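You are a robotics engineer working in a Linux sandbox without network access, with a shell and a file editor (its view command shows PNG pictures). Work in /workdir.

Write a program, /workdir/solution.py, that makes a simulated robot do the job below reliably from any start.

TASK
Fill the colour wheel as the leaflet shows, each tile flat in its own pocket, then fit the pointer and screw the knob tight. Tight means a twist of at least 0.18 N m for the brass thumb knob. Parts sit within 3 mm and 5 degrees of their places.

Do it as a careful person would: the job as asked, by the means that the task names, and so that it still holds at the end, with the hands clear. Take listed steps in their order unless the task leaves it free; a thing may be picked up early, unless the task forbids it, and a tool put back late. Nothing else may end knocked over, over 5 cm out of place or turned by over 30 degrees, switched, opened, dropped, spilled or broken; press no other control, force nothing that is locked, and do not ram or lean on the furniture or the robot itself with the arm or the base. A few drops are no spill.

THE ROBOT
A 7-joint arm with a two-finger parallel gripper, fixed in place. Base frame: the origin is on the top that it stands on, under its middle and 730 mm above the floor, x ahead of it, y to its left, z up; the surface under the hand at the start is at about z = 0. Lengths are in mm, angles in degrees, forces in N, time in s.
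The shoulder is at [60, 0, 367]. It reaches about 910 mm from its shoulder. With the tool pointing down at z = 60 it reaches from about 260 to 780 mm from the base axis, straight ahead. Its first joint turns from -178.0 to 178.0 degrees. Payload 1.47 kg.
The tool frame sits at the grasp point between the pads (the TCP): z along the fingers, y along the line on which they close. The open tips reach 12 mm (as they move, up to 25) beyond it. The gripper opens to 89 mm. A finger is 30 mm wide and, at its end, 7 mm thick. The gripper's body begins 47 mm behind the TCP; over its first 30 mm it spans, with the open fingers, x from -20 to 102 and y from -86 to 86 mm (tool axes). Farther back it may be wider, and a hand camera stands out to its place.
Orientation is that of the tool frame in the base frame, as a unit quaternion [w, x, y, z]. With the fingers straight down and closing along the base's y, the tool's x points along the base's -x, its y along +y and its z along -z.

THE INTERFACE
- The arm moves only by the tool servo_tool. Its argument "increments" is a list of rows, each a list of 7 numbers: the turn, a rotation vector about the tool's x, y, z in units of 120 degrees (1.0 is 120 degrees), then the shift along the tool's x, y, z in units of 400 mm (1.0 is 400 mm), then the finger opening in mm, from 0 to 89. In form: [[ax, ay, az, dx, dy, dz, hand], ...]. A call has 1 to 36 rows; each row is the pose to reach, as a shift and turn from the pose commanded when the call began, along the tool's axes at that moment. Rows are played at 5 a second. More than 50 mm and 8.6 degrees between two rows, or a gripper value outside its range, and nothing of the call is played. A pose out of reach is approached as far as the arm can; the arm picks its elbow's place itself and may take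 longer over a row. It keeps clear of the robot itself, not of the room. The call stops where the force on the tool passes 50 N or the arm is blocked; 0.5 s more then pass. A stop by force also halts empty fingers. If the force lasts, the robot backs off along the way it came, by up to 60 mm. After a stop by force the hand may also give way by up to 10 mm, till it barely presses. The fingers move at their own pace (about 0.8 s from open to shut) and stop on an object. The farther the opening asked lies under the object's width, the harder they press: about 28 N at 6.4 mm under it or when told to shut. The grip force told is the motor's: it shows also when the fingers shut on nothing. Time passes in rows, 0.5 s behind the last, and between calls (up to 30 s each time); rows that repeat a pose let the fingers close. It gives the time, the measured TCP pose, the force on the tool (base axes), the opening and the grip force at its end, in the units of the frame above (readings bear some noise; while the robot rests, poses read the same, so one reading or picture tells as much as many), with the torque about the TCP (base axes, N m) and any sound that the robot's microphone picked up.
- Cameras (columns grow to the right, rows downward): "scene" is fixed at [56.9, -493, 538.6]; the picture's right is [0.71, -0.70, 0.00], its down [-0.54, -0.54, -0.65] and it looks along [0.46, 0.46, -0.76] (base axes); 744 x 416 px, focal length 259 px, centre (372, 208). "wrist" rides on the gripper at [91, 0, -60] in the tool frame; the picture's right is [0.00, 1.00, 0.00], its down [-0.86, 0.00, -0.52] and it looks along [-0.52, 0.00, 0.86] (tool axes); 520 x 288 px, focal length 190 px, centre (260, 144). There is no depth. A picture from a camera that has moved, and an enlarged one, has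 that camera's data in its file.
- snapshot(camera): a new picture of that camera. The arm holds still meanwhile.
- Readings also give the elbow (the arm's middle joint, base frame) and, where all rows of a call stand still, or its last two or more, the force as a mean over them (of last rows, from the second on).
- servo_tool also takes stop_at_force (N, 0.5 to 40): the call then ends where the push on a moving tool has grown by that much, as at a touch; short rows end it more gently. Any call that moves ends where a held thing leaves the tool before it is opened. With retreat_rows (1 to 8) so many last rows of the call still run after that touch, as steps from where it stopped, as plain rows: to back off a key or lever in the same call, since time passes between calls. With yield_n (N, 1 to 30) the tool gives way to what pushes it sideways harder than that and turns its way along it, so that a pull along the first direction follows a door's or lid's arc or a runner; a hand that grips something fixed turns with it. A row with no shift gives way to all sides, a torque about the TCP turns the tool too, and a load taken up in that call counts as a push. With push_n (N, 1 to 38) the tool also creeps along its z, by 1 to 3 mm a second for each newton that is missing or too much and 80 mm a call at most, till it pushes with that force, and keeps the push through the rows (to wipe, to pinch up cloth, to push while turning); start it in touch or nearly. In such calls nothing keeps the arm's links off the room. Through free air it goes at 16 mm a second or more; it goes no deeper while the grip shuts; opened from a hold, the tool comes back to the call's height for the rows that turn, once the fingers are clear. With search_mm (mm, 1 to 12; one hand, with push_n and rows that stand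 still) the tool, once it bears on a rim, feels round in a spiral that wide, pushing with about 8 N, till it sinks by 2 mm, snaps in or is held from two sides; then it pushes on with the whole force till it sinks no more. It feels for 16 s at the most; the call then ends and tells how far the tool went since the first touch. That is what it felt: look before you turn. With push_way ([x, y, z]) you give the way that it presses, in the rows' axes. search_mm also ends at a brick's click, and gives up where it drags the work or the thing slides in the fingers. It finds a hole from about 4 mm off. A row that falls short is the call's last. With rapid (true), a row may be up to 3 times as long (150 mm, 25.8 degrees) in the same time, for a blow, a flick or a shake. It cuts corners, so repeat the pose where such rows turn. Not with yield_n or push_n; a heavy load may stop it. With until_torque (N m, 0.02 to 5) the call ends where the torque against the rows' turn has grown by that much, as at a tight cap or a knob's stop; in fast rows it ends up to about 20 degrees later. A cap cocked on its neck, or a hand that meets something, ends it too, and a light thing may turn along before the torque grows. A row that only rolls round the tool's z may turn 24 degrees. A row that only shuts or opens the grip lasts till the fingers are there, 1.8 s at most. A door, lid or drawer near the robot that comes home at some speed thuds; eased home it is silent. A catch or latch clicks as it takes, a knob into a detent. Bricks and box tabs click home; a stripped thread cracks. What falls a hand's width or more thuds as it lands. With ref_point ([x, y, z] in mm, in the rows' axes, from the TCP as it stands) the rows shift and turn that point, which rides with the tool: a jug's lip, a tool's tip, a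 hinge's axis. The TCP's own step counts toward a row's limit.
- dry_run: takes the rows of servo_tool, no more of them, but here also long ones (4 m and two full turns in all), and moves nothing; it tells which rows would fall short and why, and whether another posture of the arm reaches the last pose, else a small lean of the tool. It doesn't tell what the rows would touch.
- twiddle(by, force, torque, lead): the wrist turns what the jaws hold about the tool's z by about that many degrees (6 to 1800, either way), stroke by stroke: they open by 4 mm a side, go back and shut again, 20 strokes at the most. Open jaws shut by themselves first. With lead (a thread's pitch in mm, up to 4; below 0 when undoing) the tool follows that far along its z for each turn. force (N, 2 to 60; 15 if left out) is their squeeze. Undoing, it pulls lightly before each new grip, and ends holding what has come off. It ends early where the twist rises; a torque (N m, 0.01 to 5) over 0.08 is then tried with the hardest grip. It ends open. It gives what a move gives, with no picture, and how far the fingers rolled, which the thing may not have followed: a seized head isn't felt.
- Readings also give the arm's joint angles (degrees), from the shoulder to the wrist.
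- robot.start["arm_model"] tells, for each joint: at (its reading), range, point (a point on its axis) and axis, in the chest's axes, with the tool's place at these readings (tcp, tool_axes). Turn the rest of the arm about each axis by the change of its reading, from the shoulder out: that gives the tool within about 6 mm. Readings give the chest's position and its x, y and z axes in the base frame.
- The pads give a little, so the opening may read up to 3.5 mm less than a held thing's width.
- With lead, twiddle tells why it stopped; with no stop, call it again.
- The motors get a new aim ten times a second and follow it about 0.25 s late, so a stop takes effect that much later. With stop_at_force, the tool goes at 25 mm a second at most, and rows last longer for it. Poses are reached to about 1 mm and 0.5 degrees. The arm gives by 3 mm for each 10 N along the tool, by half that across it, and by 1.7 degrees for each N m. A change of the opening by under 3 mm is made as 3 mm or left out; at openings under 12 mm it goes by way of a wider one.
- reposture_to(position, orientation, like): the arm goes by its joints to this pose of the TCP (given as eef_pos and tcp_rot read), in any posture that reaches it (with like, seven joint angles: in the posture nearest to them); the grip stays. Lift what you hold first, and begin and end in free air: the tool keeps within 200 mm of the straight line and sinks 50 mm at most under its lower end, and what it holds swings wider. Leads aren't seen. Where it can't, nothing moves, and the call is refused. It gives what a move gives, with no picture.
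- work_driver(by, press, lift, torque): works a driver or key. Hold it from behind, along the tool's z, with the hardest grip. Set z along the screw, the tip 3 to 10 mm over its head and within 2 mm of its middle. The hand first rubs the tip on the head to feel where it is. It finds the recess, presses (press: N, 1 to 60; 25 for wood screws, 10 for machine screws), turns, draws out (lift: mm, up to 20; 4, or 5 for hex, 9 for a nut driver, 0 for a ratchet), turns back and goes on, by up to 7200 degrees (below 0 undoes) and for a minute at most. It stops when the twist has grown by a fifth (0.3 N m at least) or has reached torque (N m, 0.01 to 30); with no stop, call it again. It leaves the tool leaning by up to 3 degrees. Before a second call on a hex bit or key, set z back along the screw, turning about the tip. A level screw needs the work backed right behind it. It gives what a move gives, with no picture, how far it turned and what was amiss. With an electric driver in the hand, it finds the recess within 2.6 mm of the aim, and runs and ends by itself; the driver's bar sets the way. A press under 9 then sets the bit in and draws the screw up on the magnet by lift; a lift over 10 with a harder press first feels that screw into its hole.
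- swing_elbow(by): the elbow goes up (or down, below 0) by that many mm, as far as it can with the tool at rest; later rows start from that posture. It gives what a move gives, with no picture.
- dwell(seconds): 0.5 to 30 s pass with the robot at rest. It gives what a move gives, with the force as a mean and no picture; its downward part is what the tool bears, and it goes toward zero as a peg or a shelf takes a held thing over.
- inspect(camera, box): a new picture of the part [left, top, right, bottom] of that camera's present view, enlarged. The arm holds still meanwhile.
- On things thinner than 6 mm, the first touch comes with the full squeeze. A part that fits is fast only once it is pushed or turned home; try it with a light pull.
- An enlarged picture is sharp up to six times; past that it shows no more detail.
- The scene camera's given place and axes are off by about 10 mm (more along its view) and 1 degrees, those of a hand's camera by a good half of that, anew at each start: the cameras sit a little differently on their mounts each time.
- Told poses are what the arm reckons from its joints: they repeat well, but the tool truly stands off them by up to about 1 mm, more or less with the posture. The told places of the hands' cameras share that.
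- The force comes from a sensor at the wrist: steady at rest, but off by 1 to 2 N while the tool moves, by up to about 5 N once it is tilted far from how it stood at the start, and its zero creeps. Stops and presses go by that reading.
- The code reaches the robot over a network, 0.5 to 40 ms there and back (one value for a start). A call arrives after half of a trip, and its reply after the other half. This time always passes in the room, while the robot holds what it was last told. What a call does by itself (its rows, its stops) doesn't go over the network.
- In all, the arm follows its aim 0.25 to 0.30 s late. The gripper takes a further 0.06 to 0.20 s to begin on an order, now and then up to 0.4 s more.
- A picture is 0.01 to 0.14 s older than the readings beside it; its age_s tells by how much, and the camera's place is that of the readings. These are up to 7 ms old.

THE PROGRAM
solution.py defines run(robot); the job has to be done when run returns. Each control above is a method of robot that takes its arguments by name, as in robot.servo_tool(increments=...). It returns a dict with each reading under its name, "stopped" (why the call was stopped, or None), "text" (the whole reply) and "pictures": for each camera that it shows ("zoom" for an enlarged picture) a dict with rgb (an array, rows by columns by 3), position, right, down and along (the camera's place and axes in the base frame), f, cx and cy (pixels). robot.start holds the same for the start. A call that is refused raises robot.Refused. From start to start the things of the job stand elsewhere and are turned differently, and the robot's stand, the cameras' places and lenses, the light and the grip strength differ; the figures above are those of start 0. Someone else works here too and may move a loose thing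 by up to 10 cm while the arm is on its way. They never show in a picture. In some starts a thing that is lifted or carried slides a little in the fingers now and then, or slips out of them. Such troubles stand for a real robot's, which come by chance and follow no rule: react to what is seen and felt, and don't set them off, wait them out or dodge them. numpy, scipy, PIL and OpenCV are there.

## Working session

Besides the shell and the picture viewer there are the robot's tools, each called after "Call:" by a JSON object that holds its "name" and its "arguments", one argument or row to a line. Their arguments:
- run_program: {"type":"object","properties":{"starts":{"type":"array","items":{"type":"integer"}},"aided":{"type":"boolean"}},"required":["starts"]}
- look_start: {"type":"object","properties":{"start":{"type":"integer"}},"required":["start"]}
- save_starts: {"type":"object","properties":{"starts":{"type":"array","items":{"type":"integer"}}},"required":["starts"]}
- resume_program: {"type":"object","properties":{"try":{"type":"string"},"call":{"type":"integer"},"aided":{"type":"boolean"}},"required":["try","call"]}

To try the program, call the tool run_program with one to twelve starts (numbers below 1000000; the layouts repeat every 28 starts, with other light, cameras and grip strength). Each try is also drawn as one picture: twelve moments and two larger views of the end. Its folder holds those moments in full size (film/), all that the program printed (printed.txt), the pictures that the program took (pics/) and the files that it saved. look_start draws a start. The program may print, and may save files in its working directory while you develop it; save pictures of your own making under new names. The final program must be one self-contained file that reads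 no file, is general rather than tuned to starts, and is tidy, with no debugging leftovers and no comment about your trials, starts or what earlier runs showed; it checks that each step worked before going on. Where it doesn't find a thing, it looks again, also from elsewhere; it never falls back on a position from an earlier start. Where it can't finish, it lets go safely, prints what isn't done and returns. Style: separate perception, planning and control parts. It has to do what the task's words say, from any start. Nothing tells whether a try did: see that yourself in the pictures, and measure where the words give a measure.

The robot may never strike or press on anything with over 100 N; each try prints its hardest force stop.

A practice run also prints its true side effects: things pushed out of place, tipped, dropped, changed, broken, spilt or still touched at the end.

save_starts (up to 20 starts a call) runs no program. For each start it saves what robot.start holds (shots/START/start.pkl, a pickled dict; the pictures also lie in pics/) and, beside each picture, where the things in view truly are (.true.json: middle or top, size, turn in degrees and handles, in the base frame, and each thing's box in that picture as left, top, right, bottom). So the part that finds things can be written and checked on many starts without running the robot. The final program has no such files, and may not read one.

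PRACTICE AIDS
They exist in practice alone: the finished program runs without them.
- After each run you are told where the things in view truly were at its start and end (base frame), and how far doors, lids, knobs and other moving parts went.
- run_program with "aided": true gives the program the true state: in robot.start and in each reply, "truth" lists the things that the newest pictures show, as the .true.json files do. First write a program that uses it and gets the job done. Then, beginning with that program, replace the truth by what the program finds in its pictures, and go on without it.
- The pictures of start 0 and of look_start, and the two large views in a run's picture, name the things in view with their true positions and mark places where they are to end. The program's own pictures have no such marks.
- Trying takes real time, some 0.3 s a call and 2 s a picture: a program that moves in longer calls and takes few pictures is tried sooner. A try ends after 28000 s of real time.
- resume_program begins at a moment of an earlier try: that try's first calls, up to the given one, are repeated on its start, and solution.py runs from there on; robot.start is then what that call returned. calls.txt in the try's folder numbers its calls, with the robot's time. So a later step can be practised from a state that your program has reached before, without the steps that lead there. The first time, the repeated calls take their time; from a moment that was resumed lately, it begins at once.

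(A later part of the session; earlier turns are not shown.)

View /workdir/dev/m0.png

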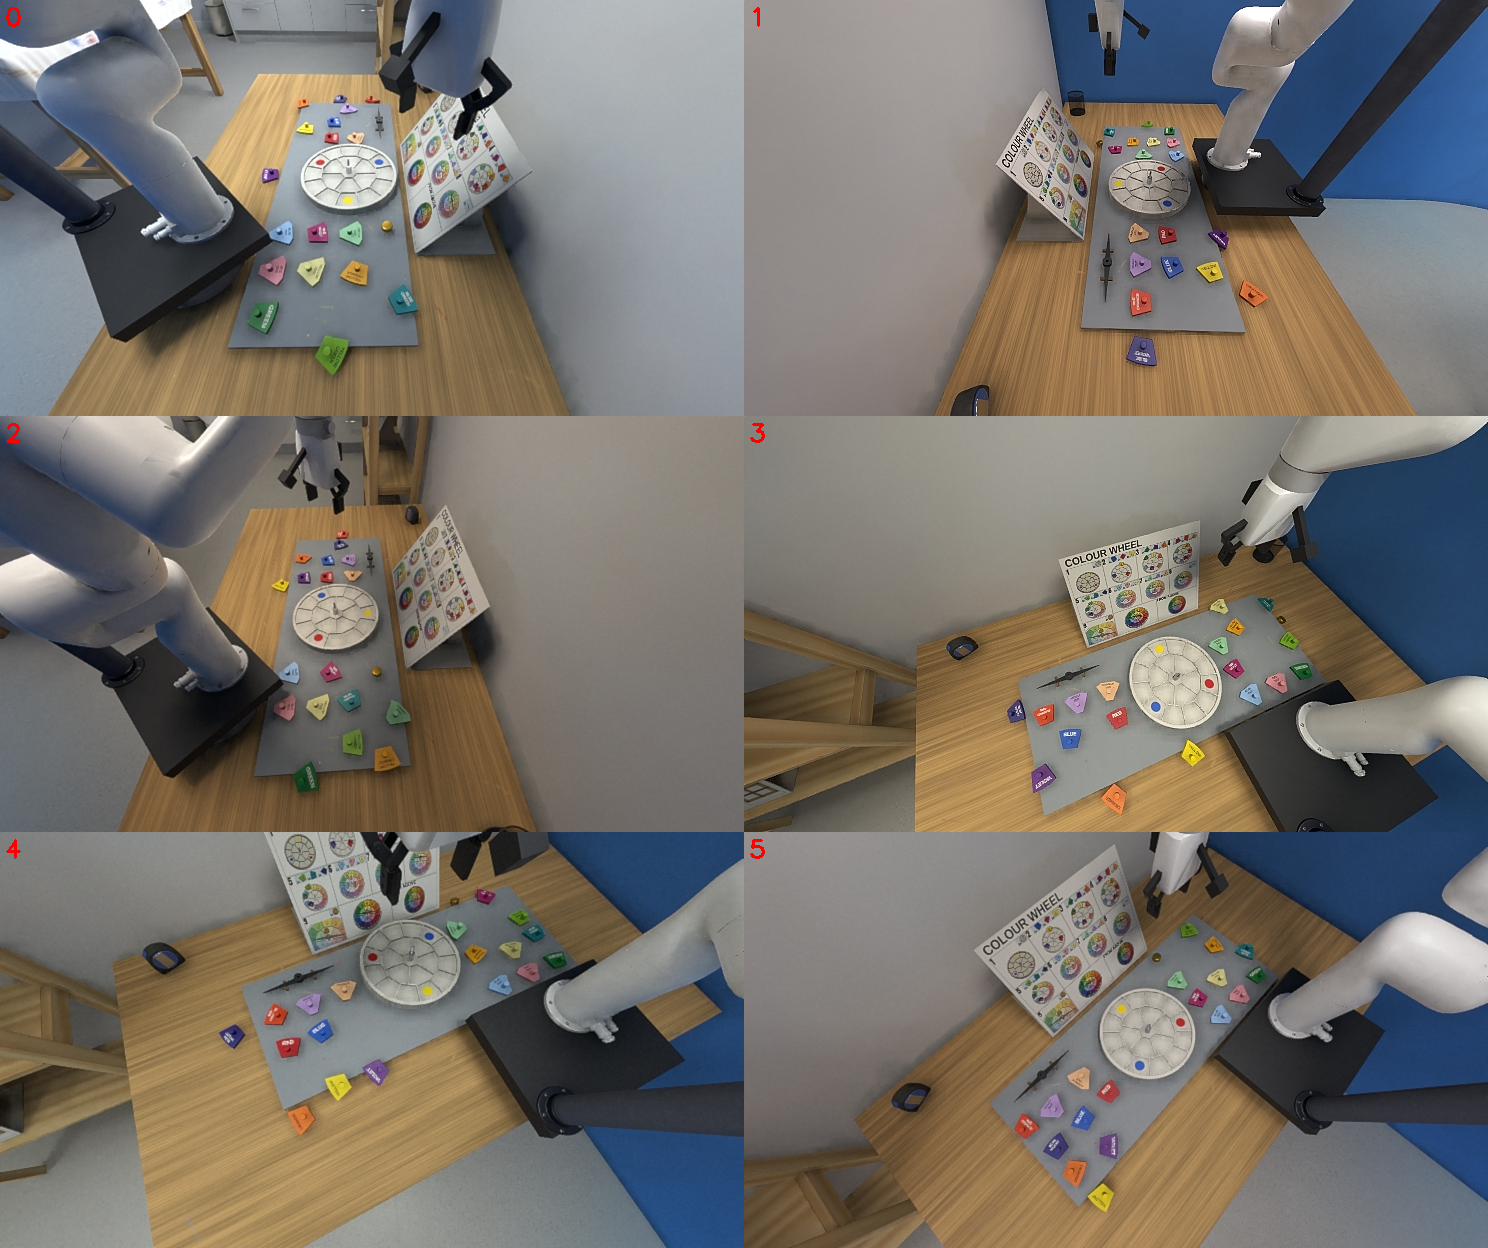

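View /workdir/dev/m6.png

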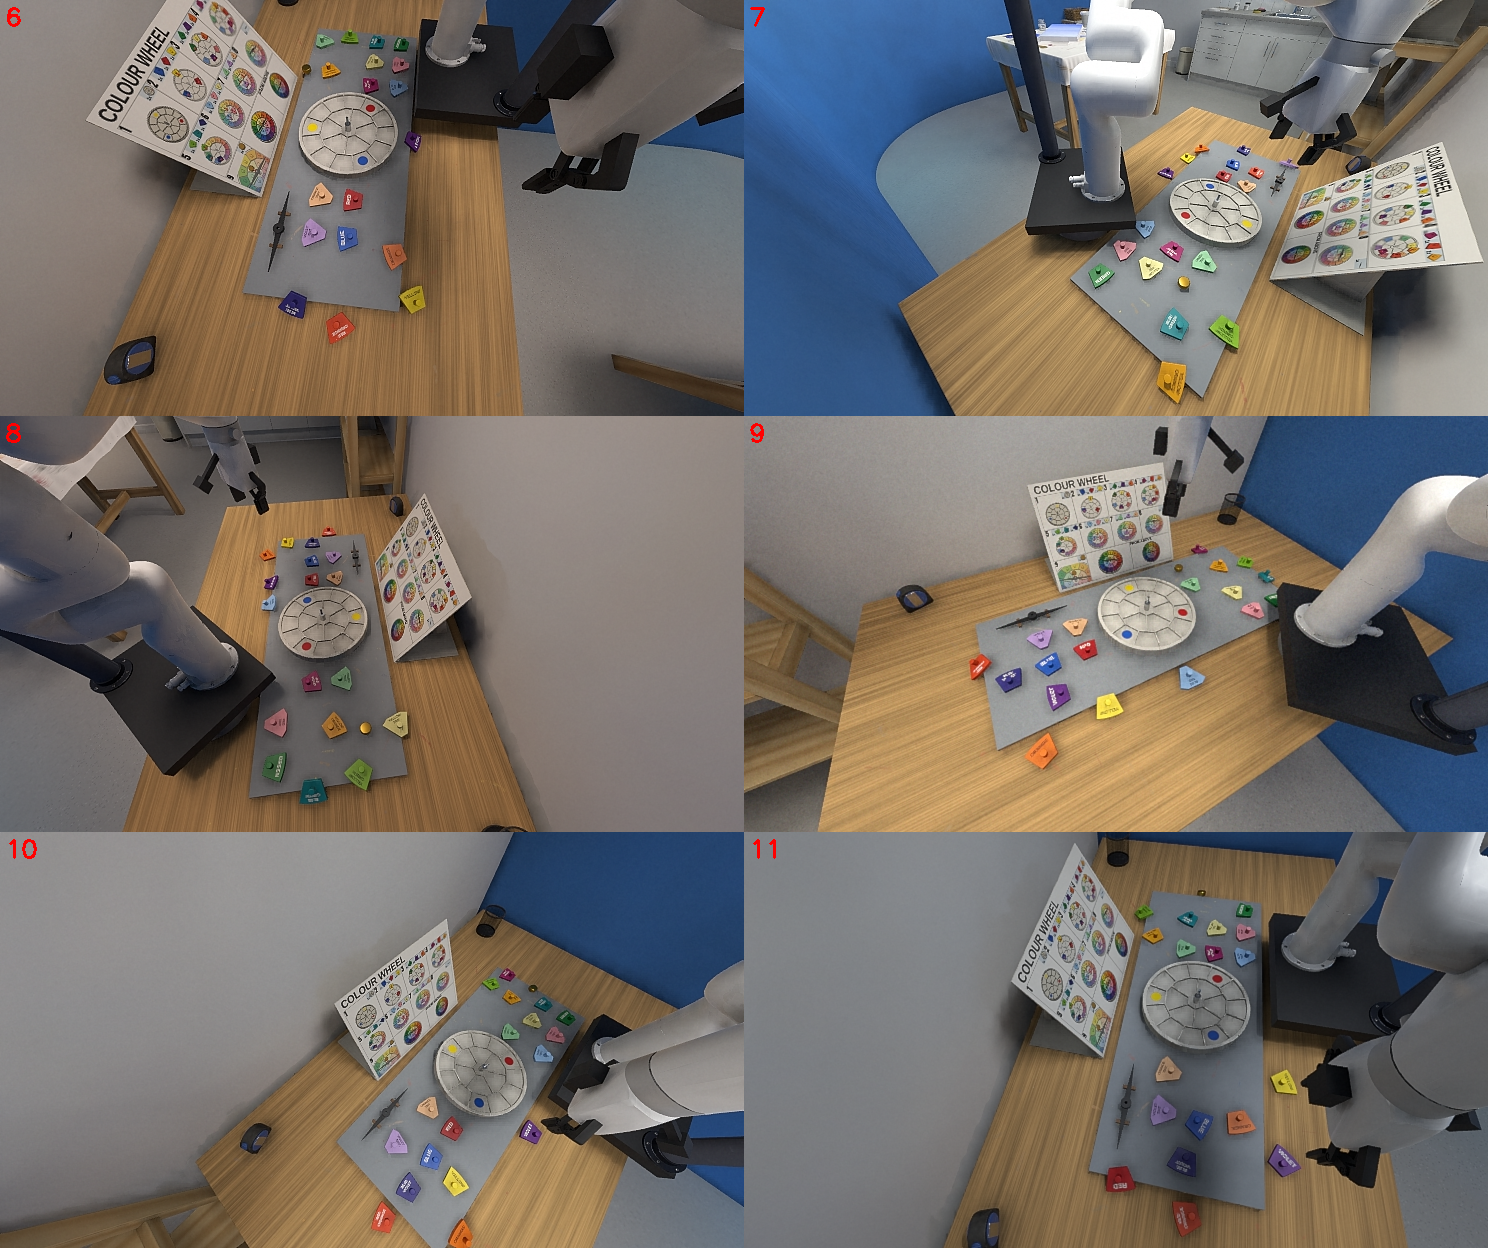

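View /workdir/dev/m12.png

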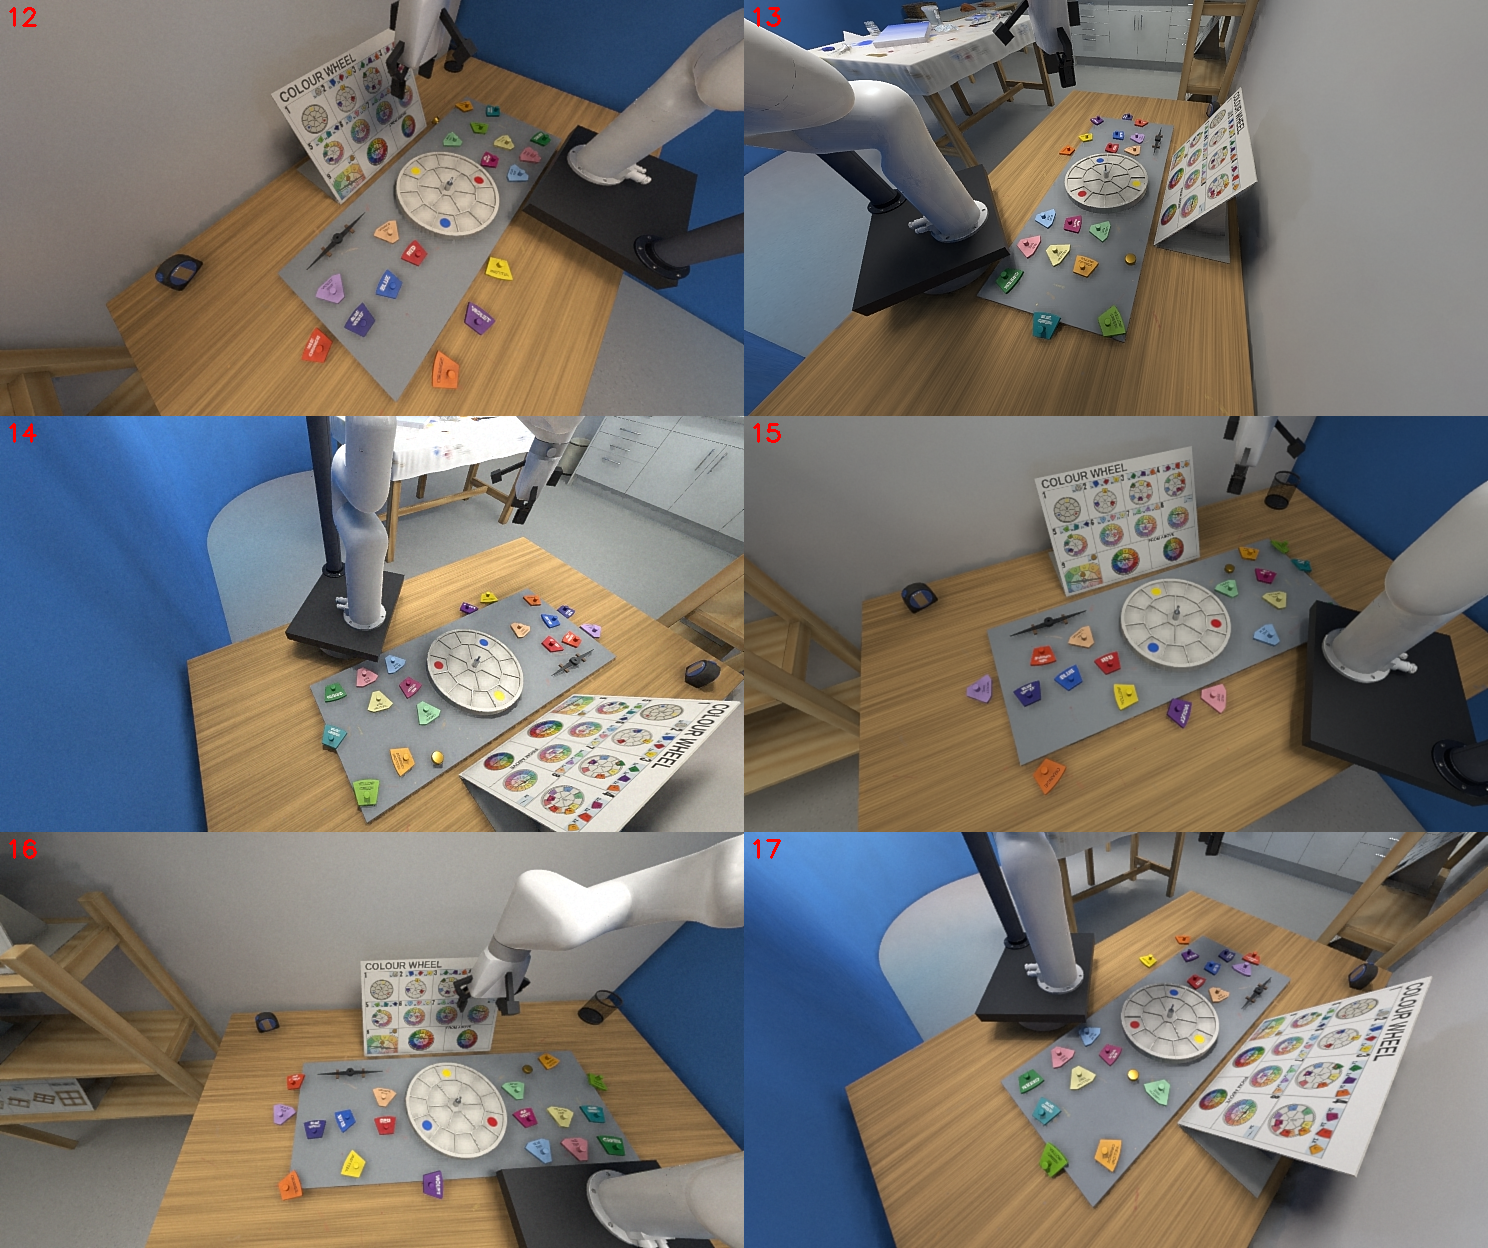

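View /workdir/dev/m18.png

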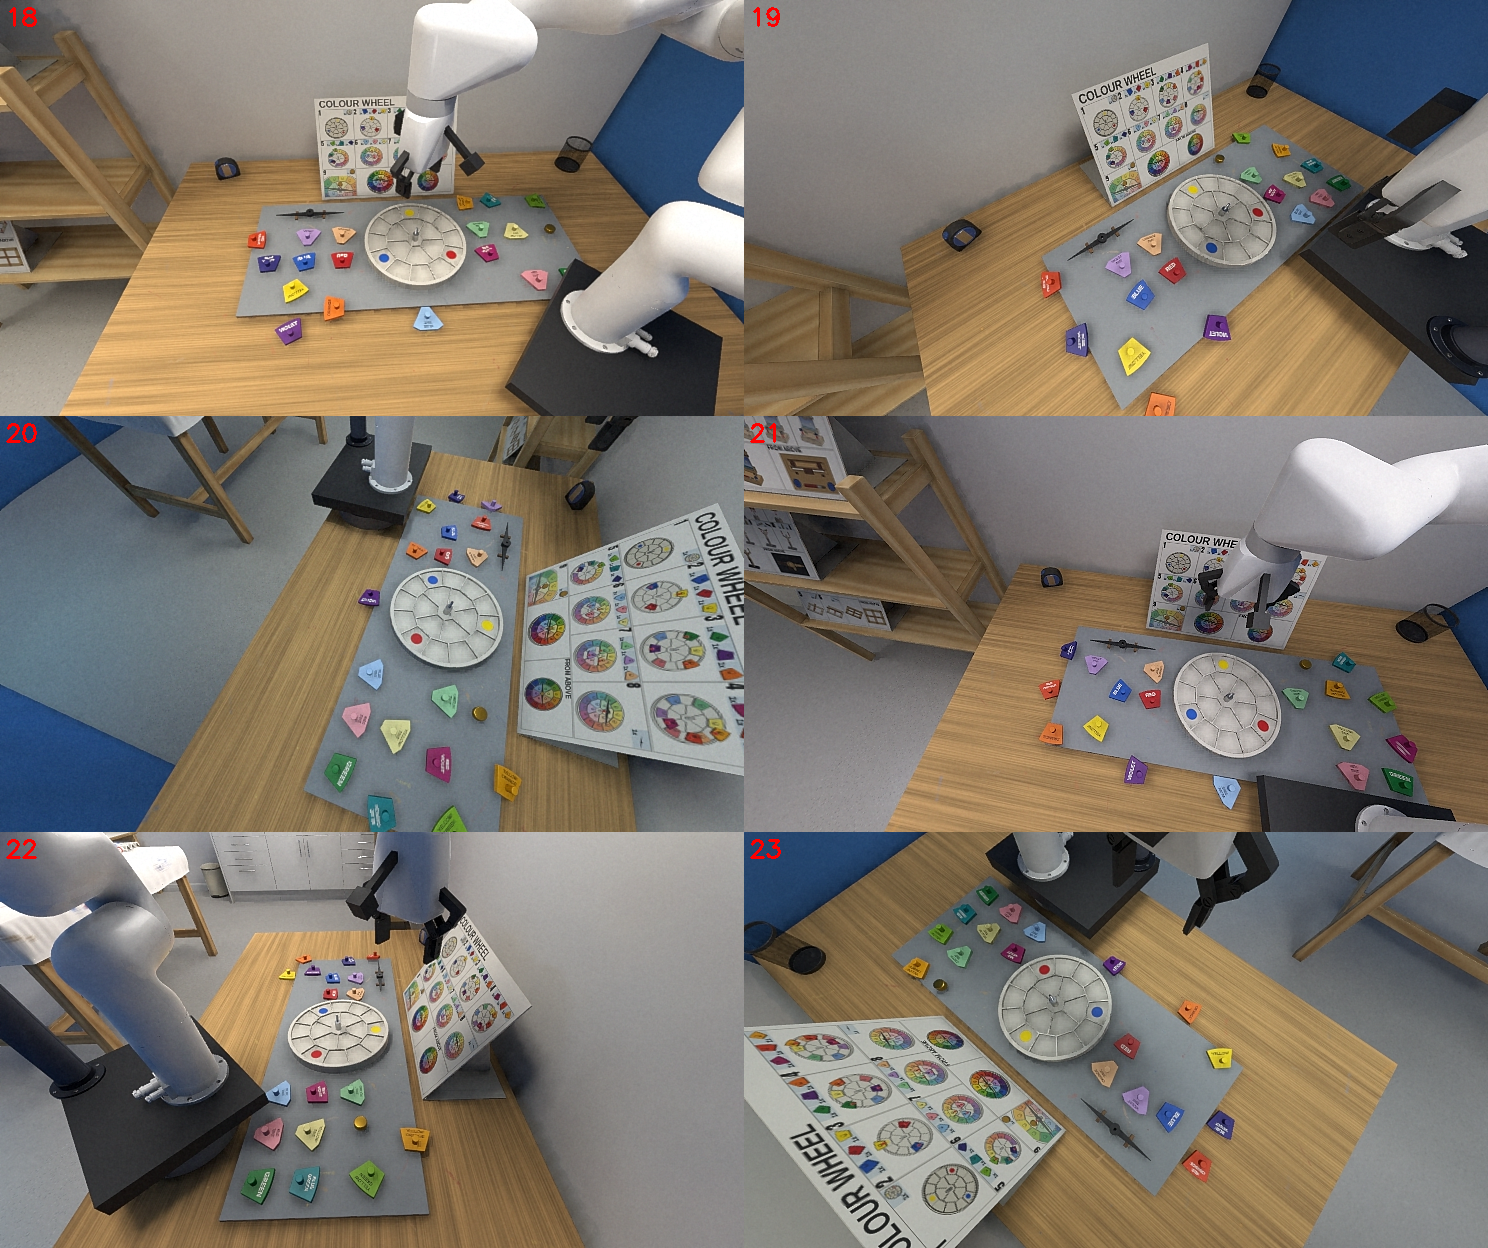

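View /workdir/dev/m24.png

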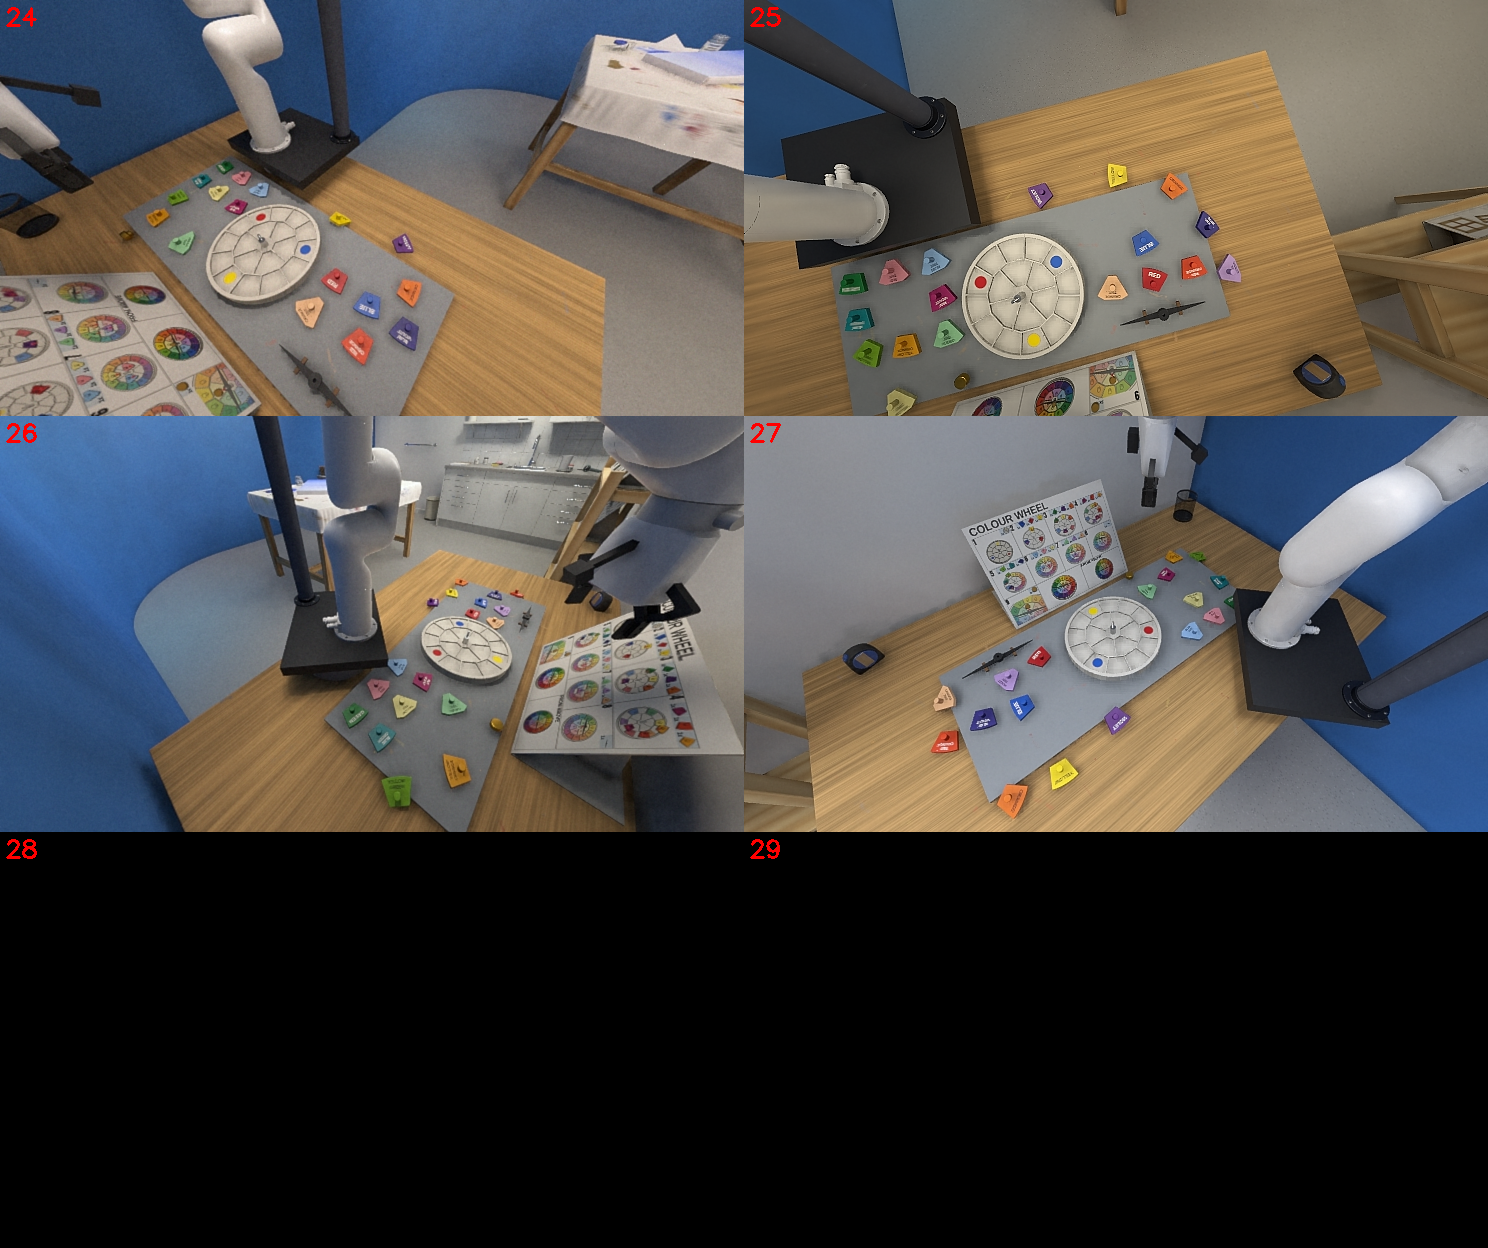

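```bash
cd /workdir; cat > solution.py <<'E'
def run(robot):
    r=robot.inspect(camera='scene', box=[305,95,465,240])
    print(r['text'])
    for c,p in r['pictures'].items(): print(c,{a:(b if a!='rgb' else b.shape) for a,b in p.items()})
    r=robot.inspect(camera='scene', box=[370,205,494,320])
    print(r['text'])
    r=robot.inspect(camera='scene', box=[280,230,404,300])
    print(r['text'])
    r=robot.inspect(camera='wrist', box=[200,100,287,148])
    for c,p in r['pictures'].items(): print(c,{a:(b if a!='rgb' else b.shape) for a,b in p.items()})
    r=robot.inspect(camera='wrist', box=[0,0,520,288])
    for c,p in r['pictures'].items(): print(c,{a:(b if a!='rgb' else b.shape) for a,b in p.items()})
    r=robot.inspect(camera='scene', box=[0,0,744,416])
    for c,p in r['pictures'].items(): print(c,{a:(b if a!='rgb' else b.shape) for a,b in p.items()})
    r=robot.inspect(camera='wrist', box=[200,100,300,200])
    for c,p in r['pictures'].items(): print(c,{a:(b if a!='rgb' else b.shape) for a,b in p.items()})
    r=robot.snapshot(camera='wrist')
    print(r['text'])
    print(r.keys())
    r=robot.servo_tool(increments=[[0,0,0,0,0,-0.05,60]])
    print(r['text'])
    print(r.keys(), r['pictures'].keys())
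    print(dir(robot))
E
```

```text
(no output)
```

Call:
{"name": "run_program", "arguments": {
  "starts": [3],
  "aided": true
}}

```text
start 3: the program ran to its end; ended at 2 s after 9 calls; force stops 0; side effects: none; picture: runs/004_start3/film.png
truly, at the start (base frame, mm): colour wheel base middle [310.0, 255.0, 51.0], turned -90.0 degrees; yellow tile middle [117.0, 301.0, 20.0], turned -152.0 degrees; yellow orange tile middle [390.0, -28.0, 25.0], turned -65.0 degrees; orange tile middle [105.0, 525.0, 13.0], turned 36.0 degrees; red orange tile middle [355.0, 640.0, 25.0], turned -90.0 degrees; red tile middle [271.0, 450.0, 25.0], turned -88.0 degrees; red violet tile middle [271.0, 62.0, 25.0], turned -76.0 degrees; violet tile middle [214.0, 681.0, 25.0], turned 99.0 degrees; blue violet tile middle [393.0, 718.0, 19.0], turned -173.0 degrees; blue tile middle [271.0, 590.0, 25.0], turned -107.0 degrees; blue green tile middle [432.0, -196.0, 21.0], turned 8.0 degrees; green tile middle [188.0, -131.0, 25.0], turned -99.0 degrees; yellow green tile middle [283.0, -164.0, 25.0], turned -66.0 degrees; yellow tint tile middle [477.0, -24.0, 25.0], turned -73.0 degrees; orange tint tile middle [350.0, 450.0, 25.0], turned -103.0 degrees; red tint tile middle [184.0, -35.0, 25.0], turned -90.0 degrees
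truly, at the end (base frame, mm): colour wheel base middle [310.0, 255.0, 51.0], turned -90.0 degrees; yellow tile middle [117.0, 301.0, 20.0], turned -152.0 degrees; yellow orange tile middle [390.0, -28.0, 25.0], turned -65.0 degrees; orange tile middle [105.0, 525.0, 13.0], turned 36.0 degrees; red orange tile middle [355.0, 640.0, 25.0], turned -90.0 degrees; red tile middle [271.0, 450.0, 25.0], turned -88.0 degrees; red violet tile middle [271.0, 62.0, 25.0], turned -76.0 degrees; violet tile middle [214.0, 681.0, 25.0], turned 99.0 degrees; blue violet tile middle [393.0, 718.0, 19.0], turned -173.0 degrees; blue tile middle [271.0, 590.0, 25.0], turned -107.0 degrees; blue green tile middle [432.0, -196.0, 21.0], turned 8.0 degrees; green tile middle [188.0, -131.0, 25.0], turned -99.0 degrees; yellow green tile middle [283.0, -164.0, 25.0], turned -66.0 degrees; yellow tint tile middle [477.0, -24.0, 25.0], turned -73.0 degrees; orange tint tile middle [350.0, 450.0, 25.0], turned -103.0 degrees; red tint tile middle [184.0, -35.0, 25.0], turned -90.0 degrees
.4602]), 'along': array([ 0.4299, -0.1642, -0.8878]), 'f': 648.8, 'cx': 334.7, 'cy': 324.2, 'age_s': 0.032, 'rgb': (416, 744, 3)}
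3.62 times; it has an f, cx and cy of its own
5.94 times; it has an f, cx and cy of its own
zoom {'position': array([366.9,  96.6, 414.2]), 'right': array([-8.e-04,  1.e+00,  1.e-04]), 'down': array([8.561e-01, 6.000e-04, 5.168e-01]), 'along': array([ 5.168e-01,  6.000e-04, -8.561e-01]), 'f': 1137.7, 'cx': 358.6, 'cy': 263.5, 'age_s': 0.042, 'rgb': (288, 520, 3)}
zoom {'position': array([366.9,  96.6, 414.2]), 'right': array([-8.e-04,  1.e+00,  2.e-04]), 'down': array([8.561e-01, 5.000e-04, 5.168e-01]), 'along': array([ 5.168e-01,  6.000e-04, -8.561e-01]), 'f': 190.4, 'cx': 260.0, 'cy': 144.0, 'age_s': 0.049, 'rgb': (288, 520, 3)}
zoom {'position': array([226.5, 497.5, 696.7]), 'right': array([-0.3567, -0.9342,  0.    ]), 'down': array([-0.8294,  0.3167, -0.4602]), 'along': array([ 0.4299, -0.1642, -0.8878]), 'f': 226.1, 'cx': 372.0, 'cy': 208.0, 'age_s': 0.033, 'rgb': (416, 744, 3)}
zoom {'position': array([366.9,  96.6, 414.2]), 'right': array([-6.e-04,  1.e+00,  3.e-04]), 'down': array([8.560e-01, 4.000e-04, 5.168e-01]), 'along': array([ 5.168e-01,  6.000e-04, -8.560e-01]), 'f': 548.2, 'cx': 288.8, 'cy': 126.7, 'age_s': 0.019, 'rgb': (288, 520, 3)}
taken
dict_keys(['stopped', 'text', 'taken', 'truth', 'pictures'])
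time_s: 1.6
eef_pos: [452.5, 96.5, 371.1]
tcp_rot: [0.0, 0.0, 1.0, -0.001]
wrist_force: [0.2, 0.5, -0.2]
wrist_torque: [-0.07, 0.04, 0.0]
opening: 59.9
grasp_force: 0.0
joint angles: [95.1, -41.8, -62.7, 121.7, -36.7, 82.5, -134.6]
elbow: [122.0, -171.8, 602.0]
joints allow a turn about the tool's z of: [340.0, -60.0]
chest position: [-0.1, 0.1, 366.9]
chest axes: [[1.0, 0.0, 0.0], [0.0, 1.0, 0.0], [0.0, 0.0, 1.0]]
dict_keys(['stopped', 'text', 'time_s', 'eef_pos', 'tcp_rot', 'wrist_force', 'wrist_torque', 'opening', 'grasp_force', 'joint angles', 'elbow', "joints allow a turn about the tool's z of", 'chest position', 'chest axes', 'truth', 'pictures']) dict_keys([])
['Refused', '__class__', '__delattr__', '__dict__', '__dir__', '__doc__', '__eq__', '__firstlineno__', '__format__', '__ge__', '__getattr__', '__getattribute__', '__getstate__', '__gt__', '__hash__', '__init__', '__init_subclass__', '__le__', '__lt__', '__module__', '__ne__', '__new__', '__reduce__', '__reduce_ex__', '__repr__', '__setattr__', '__sizeof__', '__static_attributes__', '__str__', '__subclasshook__', '__weakref__', '_answer', '_n', 'start']
```

```bash
cd /workdir; ls -R runs/004_start3; cat runs/004_start3/calls.txt; head -c 600 runs/004_start3/printed.txt
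```

```text
runs/004_start3:
calls.txt
film
film.png
pics
printed.txt
solution.py

runs/004_start3/film:
00_0s.png
01_0s.png
02_0s.png
03_0s.png
04_0s.png
05_0s.png
06_2s.png
07_2s.png
08_2s.png
09_2s.png
10_2s.png
11_2s.png

runs/004_start3/pics:
000_scene.json
000_scene.png
000_wrist.json
000_wrist.png
001_zoom.json
001_zoom.png
002_zoom.json
002_zoom.png
003_zoom.json
003_zoom.png
004_zoom.json
004_zoom.png
005_zoom.json
005_zoom.png
006_zoom.json
006_zoom.png
007_zoom.json
007_zoom.png
008_wrist.json
008_wrist.png
1 0.0 s inspect
2 0.1 s inspect
3 0.1 s inspect
4 0.2 s inspect
5 0.2 s inspect
6 0.2 s inspect
7 0.3 s inspect
8 0.3 s snapshot
9 1.6 s servo_tool
2.87 times; it has an f, cx and cy of its own
zoom {'position': array([226.5, 497.5, 696.7]), 'right': array([-0.3567, -0.9342,  0.    ]), 'down': array([-0.8294,  0.3167, -0.4602]), 'along': array([ 0.4299, -0.1642, -0.8878]), 'f': 648.8, 'cx': 334.7, 'cy': 324.2, 'age_s': 0.032, 'rgb': (416, 744, 3)}
3.62 times; it has an f, cx and cy of its own
5.94 times; it has an f, cx and cy of its own
zoom {'position': array([366.9,  96.6, 414.2]), 'right': array([-8.e-04,  1.e+00,  1.e-04]), 'down': array([8.561e-01, 6.000e-04, 5.168e-01]), 'along': array([ 5.168e-01,  6.000e-04, -8.561e-01]), 'f': 11
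```

View /workdir/runs/004_start3/pics/001_zoom.png

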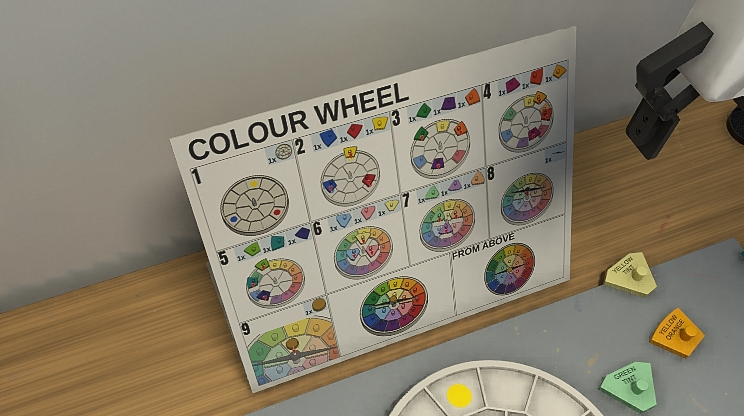

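View /workdir/runs/004_start3/pics/002_zoom.png

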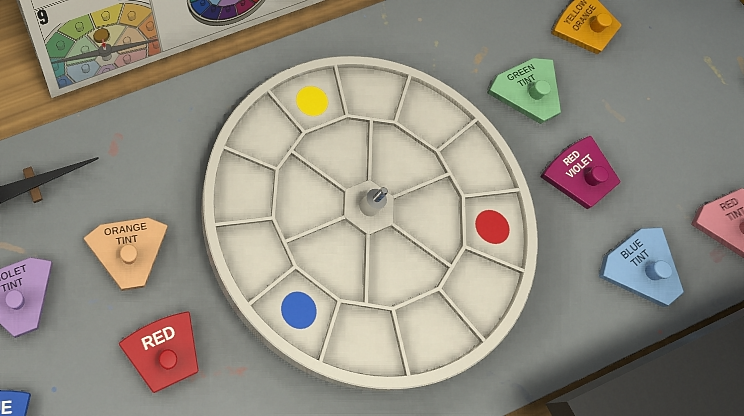

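View /workdir/runs/004_start3/pics/003_zoom.png

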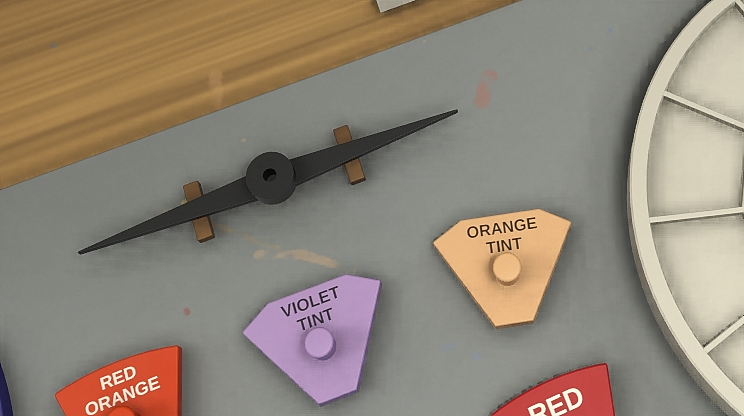

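View /workdir/runs/004_start3/film.png

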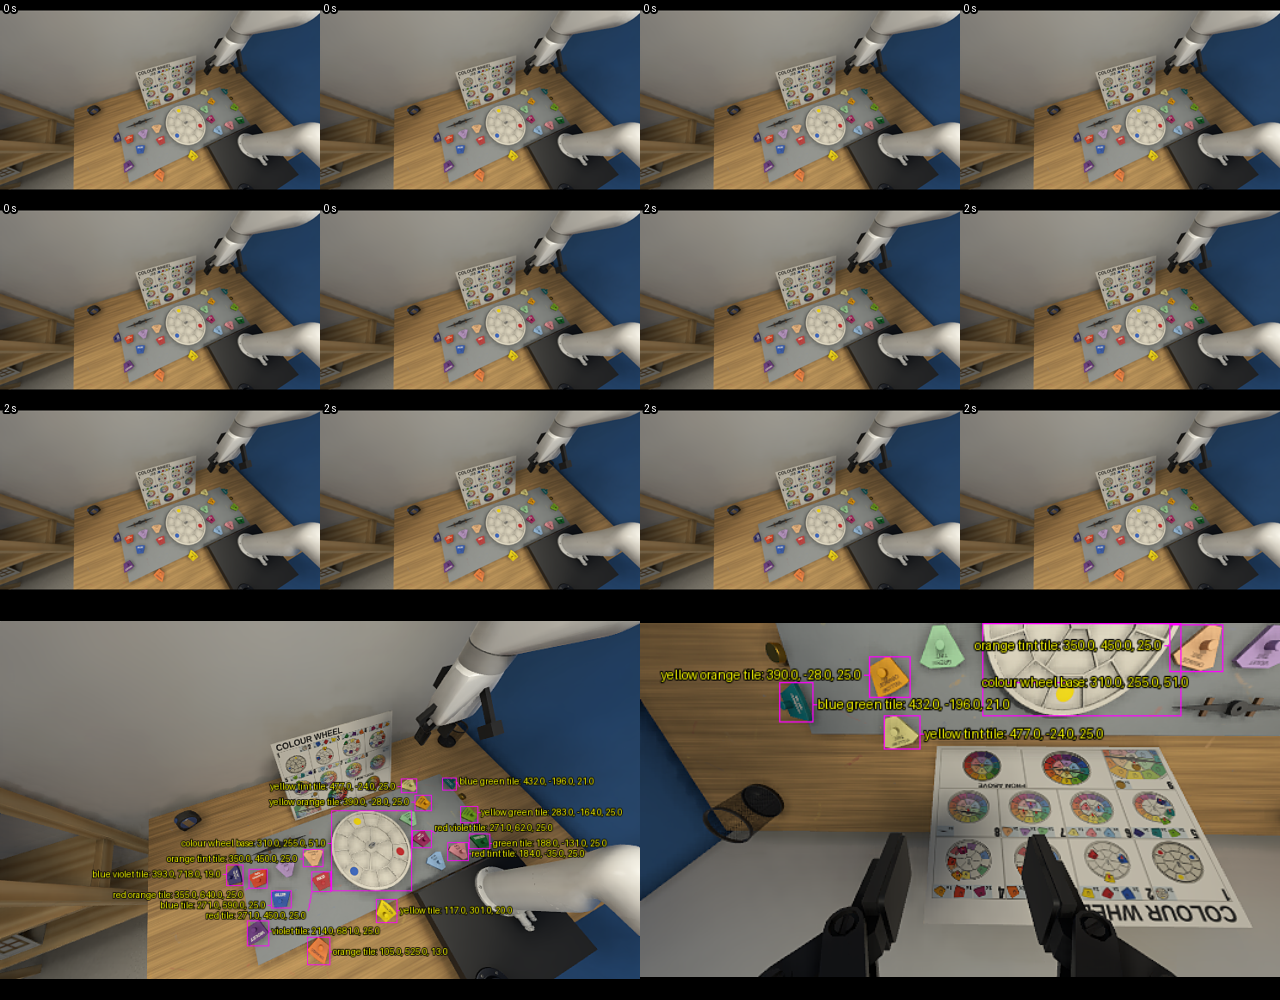

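```bash
cd /workdir; cat > solution.py <<'E'
import numpy as np
def run(robot):
    for y in (140,185,230):
        for x in (250,330,410):
            robot.inspect(camera='wrist', box=[x,y-45,x+87,y+3])
    print(robot.start['truth'])
E
```

```text
(no output)
```

Call:
{"name": "run_program", "arguments": {
  "starts": [1],
  "aided": true
}}

```text
start 1: the program ran to its end; ended at 0 s after 9 calls; force stops 0; side effects: none; picture: runs/005_start1/film.png
truly, at the start (base frame, mm): colour wheel base middle [310.0, 55.0, 51.0], turned -90.0 degrees; yellow tile middle [177.0, 361.0, 25.0], turned -162.0 degrees; yellow orange tile middle [355.0, -236.0, 25.0], turned -97.0 degrees; orange tile middle [90.0, 410.0, 13.0], turned 134.0 degrees; red orange tile middle [355.0, 440.0, 25.0], turned -90.0 degrees; red tile middle [271.0, 250.0, 25.0], turned -88.0 degrees; red violet tile middle [428.0, -177.0, 25.0], turned -173.0 degrees; violet tile middle [122.0, 254.0, 21.0], turned -47.0 degrees; blue violet tile middle [355.0, 533.0, 13.0], turned -9.0 degrees; blue tile middle [271.0, 347.0, 25.0], turned -76.0 degrees; blue green tile middle [458.0, -316.0, 25.0], turned 82.0 degrees; green tile middle [188.0, -331.0, 25.0], turned -99.0 degrees; yellow green tile middle [283.0, -398.0, 21.0], turned -115.0 degrees; yellow tint tile middle [267.0, -235.0, 25.0], turned -103.0 degrees; orange tint tile middle [350.0, 250.0, 25.0], turned -103.0 degrees; red tint tile middle [184.0, -235.0, 25.0], turned -90.0 degrees
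truly, at the end (base frame, mm): colour wheel base middle [310.0, 55.0, 51.0], turned -90.0 degrees; yellow tile middle [177.0, 361.0, 25.0], turned -162.0 degrees; yellow orange tile middle [355.0, -236.0, 25.0], turned -97.0 degrees; orange tile middle [90.0, 410.0, 13.0], turned 134.0 degrees; red orange tile middle [355.0, 440.0, 25.0], turned -90.0 degrees; red tile middle [271.0, 250.0, 25.0], turned -88.0 degrees; red violet tile middle [428.0, -177.0, 25.0], turned -173.0 degrees; violet tile middle [122.0, 254.0, 21.0], turned -47.0 degrees; blue violet tile middle [355.0, 533.0, 13.0], turned -9.0 degrees; blue tile middle [271.0, 347.0, 25.0], turned -76.0 degrees; blue green tile middle [458.0, -316.0, 25.0], turned 82.0 degrees; green tile middle [188.0, -331.0, 25.0], turned -99.0 degrees; yellow green tile middle [283.0, -398.0, 21.0], turned -115.0 degrees; yellow tint tile middle [267.0, -235.0, 25.0], turned -103.0 degrees; orange tint tile middle [350.0, 250.0, 25.0], turned -103.0 degrees; red tint tile middle [184.0, -235.0, 25.0], turned -90.0 degrees
[{'name': 'colour wheel base', 'centre': [310.0, 55.0, 51.0], 'size': [270.0, 270.0, 77.0], 'yaw': -90.0, 'tilt': 0, 'foot_top_z': [12.0, 89.0]}, {'name': 'yellow tile', 'centre': [177.0, 361.0, 25.0], 'size': [61.0, 47.0, 25.0], 'yaw': -162.0, 'tilt': 0, 'foot_top_z': [12.0, 37.0]}, {'name': 'yellow orange tile', 'centre': [355.0, -236.0, 25.0], 'size': [61.0, 47.0, 25.0], 'yaw': -97.0, 'tilt': 0, 'foot_top_z': [12.0, 37.0]}, {'name': 'orange tile', 'centre': [90.0, 410.0, 13.0], 'size': [61.0, 47.0, 25.0], 'yaw': 134.0, 'tilt': 0, 'foot_top_z': [0.0, 25.0]}, {'name': 'red orange tile', 'centre': [355.0, 440.0, 25.0], 'size': [61.0, 47.0, 25.0], 'yaw': -90.0, 'tilt': 0, 'foot_top_z': [12.0, 37.0]},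 {'name': 'red tile', 'centre': [271.0, 250.0, 25.0], 'size': [61.0, 47.0, 25.0], 'yaw': -88.0, 'tilt': 0, 'foot_top_z': [12.0, 37.0]}, {'name': 'red violet tile', 'centre': [428.0, -177.0, 25.0], 'size': [61.0, 47.0, 25.0], 'yaw': -173.0, 'tilt': 0, 'foot_top_z': [12.0, 37.0]}, {'name': 'violet tile', 'centre': [122.0, 254.0, 21.0], 'size': [61.0, 47.0, 25.0], 'yaw': -47.0, 'tilt': 18, 'foot_top_z': [-3.0, 45.0]}, {'name': 'blue violet tile', 'centre': [355.0, 533.0, 13.0], 'size': [61.0, 47.0, 25.0], 'yaw': -9.0, 'tilt': 0, 'foot_top_z': [0.0, 25.0]}, {'name': 'blue tile', 'centre': [271.0, 347.0, 25.0], 'size': [61.0, 47.0, 25.0], 'yaw': -76.0, 'tilt': 0, 'foot_top_z': [12.0, 37.0]}, {'name': 'blue green tile', 'centre': [458.0, -316.0, 25.0], 'size': [61.0, 47.0, 25.0], 'yaw': 82.0, 'tilt': 0, 'foot_top_z': [12.0, 37.0]}, {'name': 'green tile', 'centre': [188.0, -331.0, 25.0], 'size': [61.0, 47.0, 25.0], 'yaw': -99.0, 'tilt': 0, 'foot_top_z': [12.0, 37.0]}, {'name': 'yellow green tile', 'centre': [283.0, -398.0, 21.0], 'size': [61.0, 47.0, 25.0], 'yaw': -115.0, 'tilt': 16, 'foot_top_z': [-1.0, 44.0]}, {'name': 'yellow tint tile', 'centre': [267.0, -235.0, 25.0], 'size': [71.0, 54.0, 25.0], 'yaw': -103.0, 'tilt': 0, 'foot_top_z': [12.0, 37.0]}, {'name': 'orange tint tile', 'centre': [350.0, 250.0, 25.0], 'size': [71.0, 54.0, 25.0], 'yaw': -103.0, 'tilt': 0, 'foot_top_z': [12.0, 37.0]}, {'name': 'red tint tile', 'centre': [184.0, -235.0, 25.0], 'size': [71.0, 54.0, 25.0], 'yaw': -90.0, 'tilt': 0, 'foot_top_z': [12.0, 37.0]}]
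```

```bash
cd /workdir; cat > dev/mos.py <<'E'
import cv2,json,numpy as np,glob
d='runs/005_start1/pics'
F=1140;W=520*6;H=288*6
out=np.zeros((H,W,3),np.uint8)
for f in sorted(glob.glob(d+'/*zoom.png')):
    j=json.load(open(f[:-3]+'json'));im=cv2.imread(f)
    s=F/j['f']
    M=np.array([[s,0,W/2-s*j['cx']],[0,s,H/2-s*j['cy']]])
    w=cv2.warpAffine(im,M,(W,H));m=cv2.warpAffine(np.ones(im.shape[:2],np.uint8),M,(W,H),flags=0)
    m=cv2.erode(m,np.ones((3,3)))
    out[m>0]=w[m>0]
o=out[570:1400,1480:3000][::-1,::-1]
cv2.imwrite('dev/leaf.png',o)
E
python3 dev/mos.py
```

```text
(no output)
```

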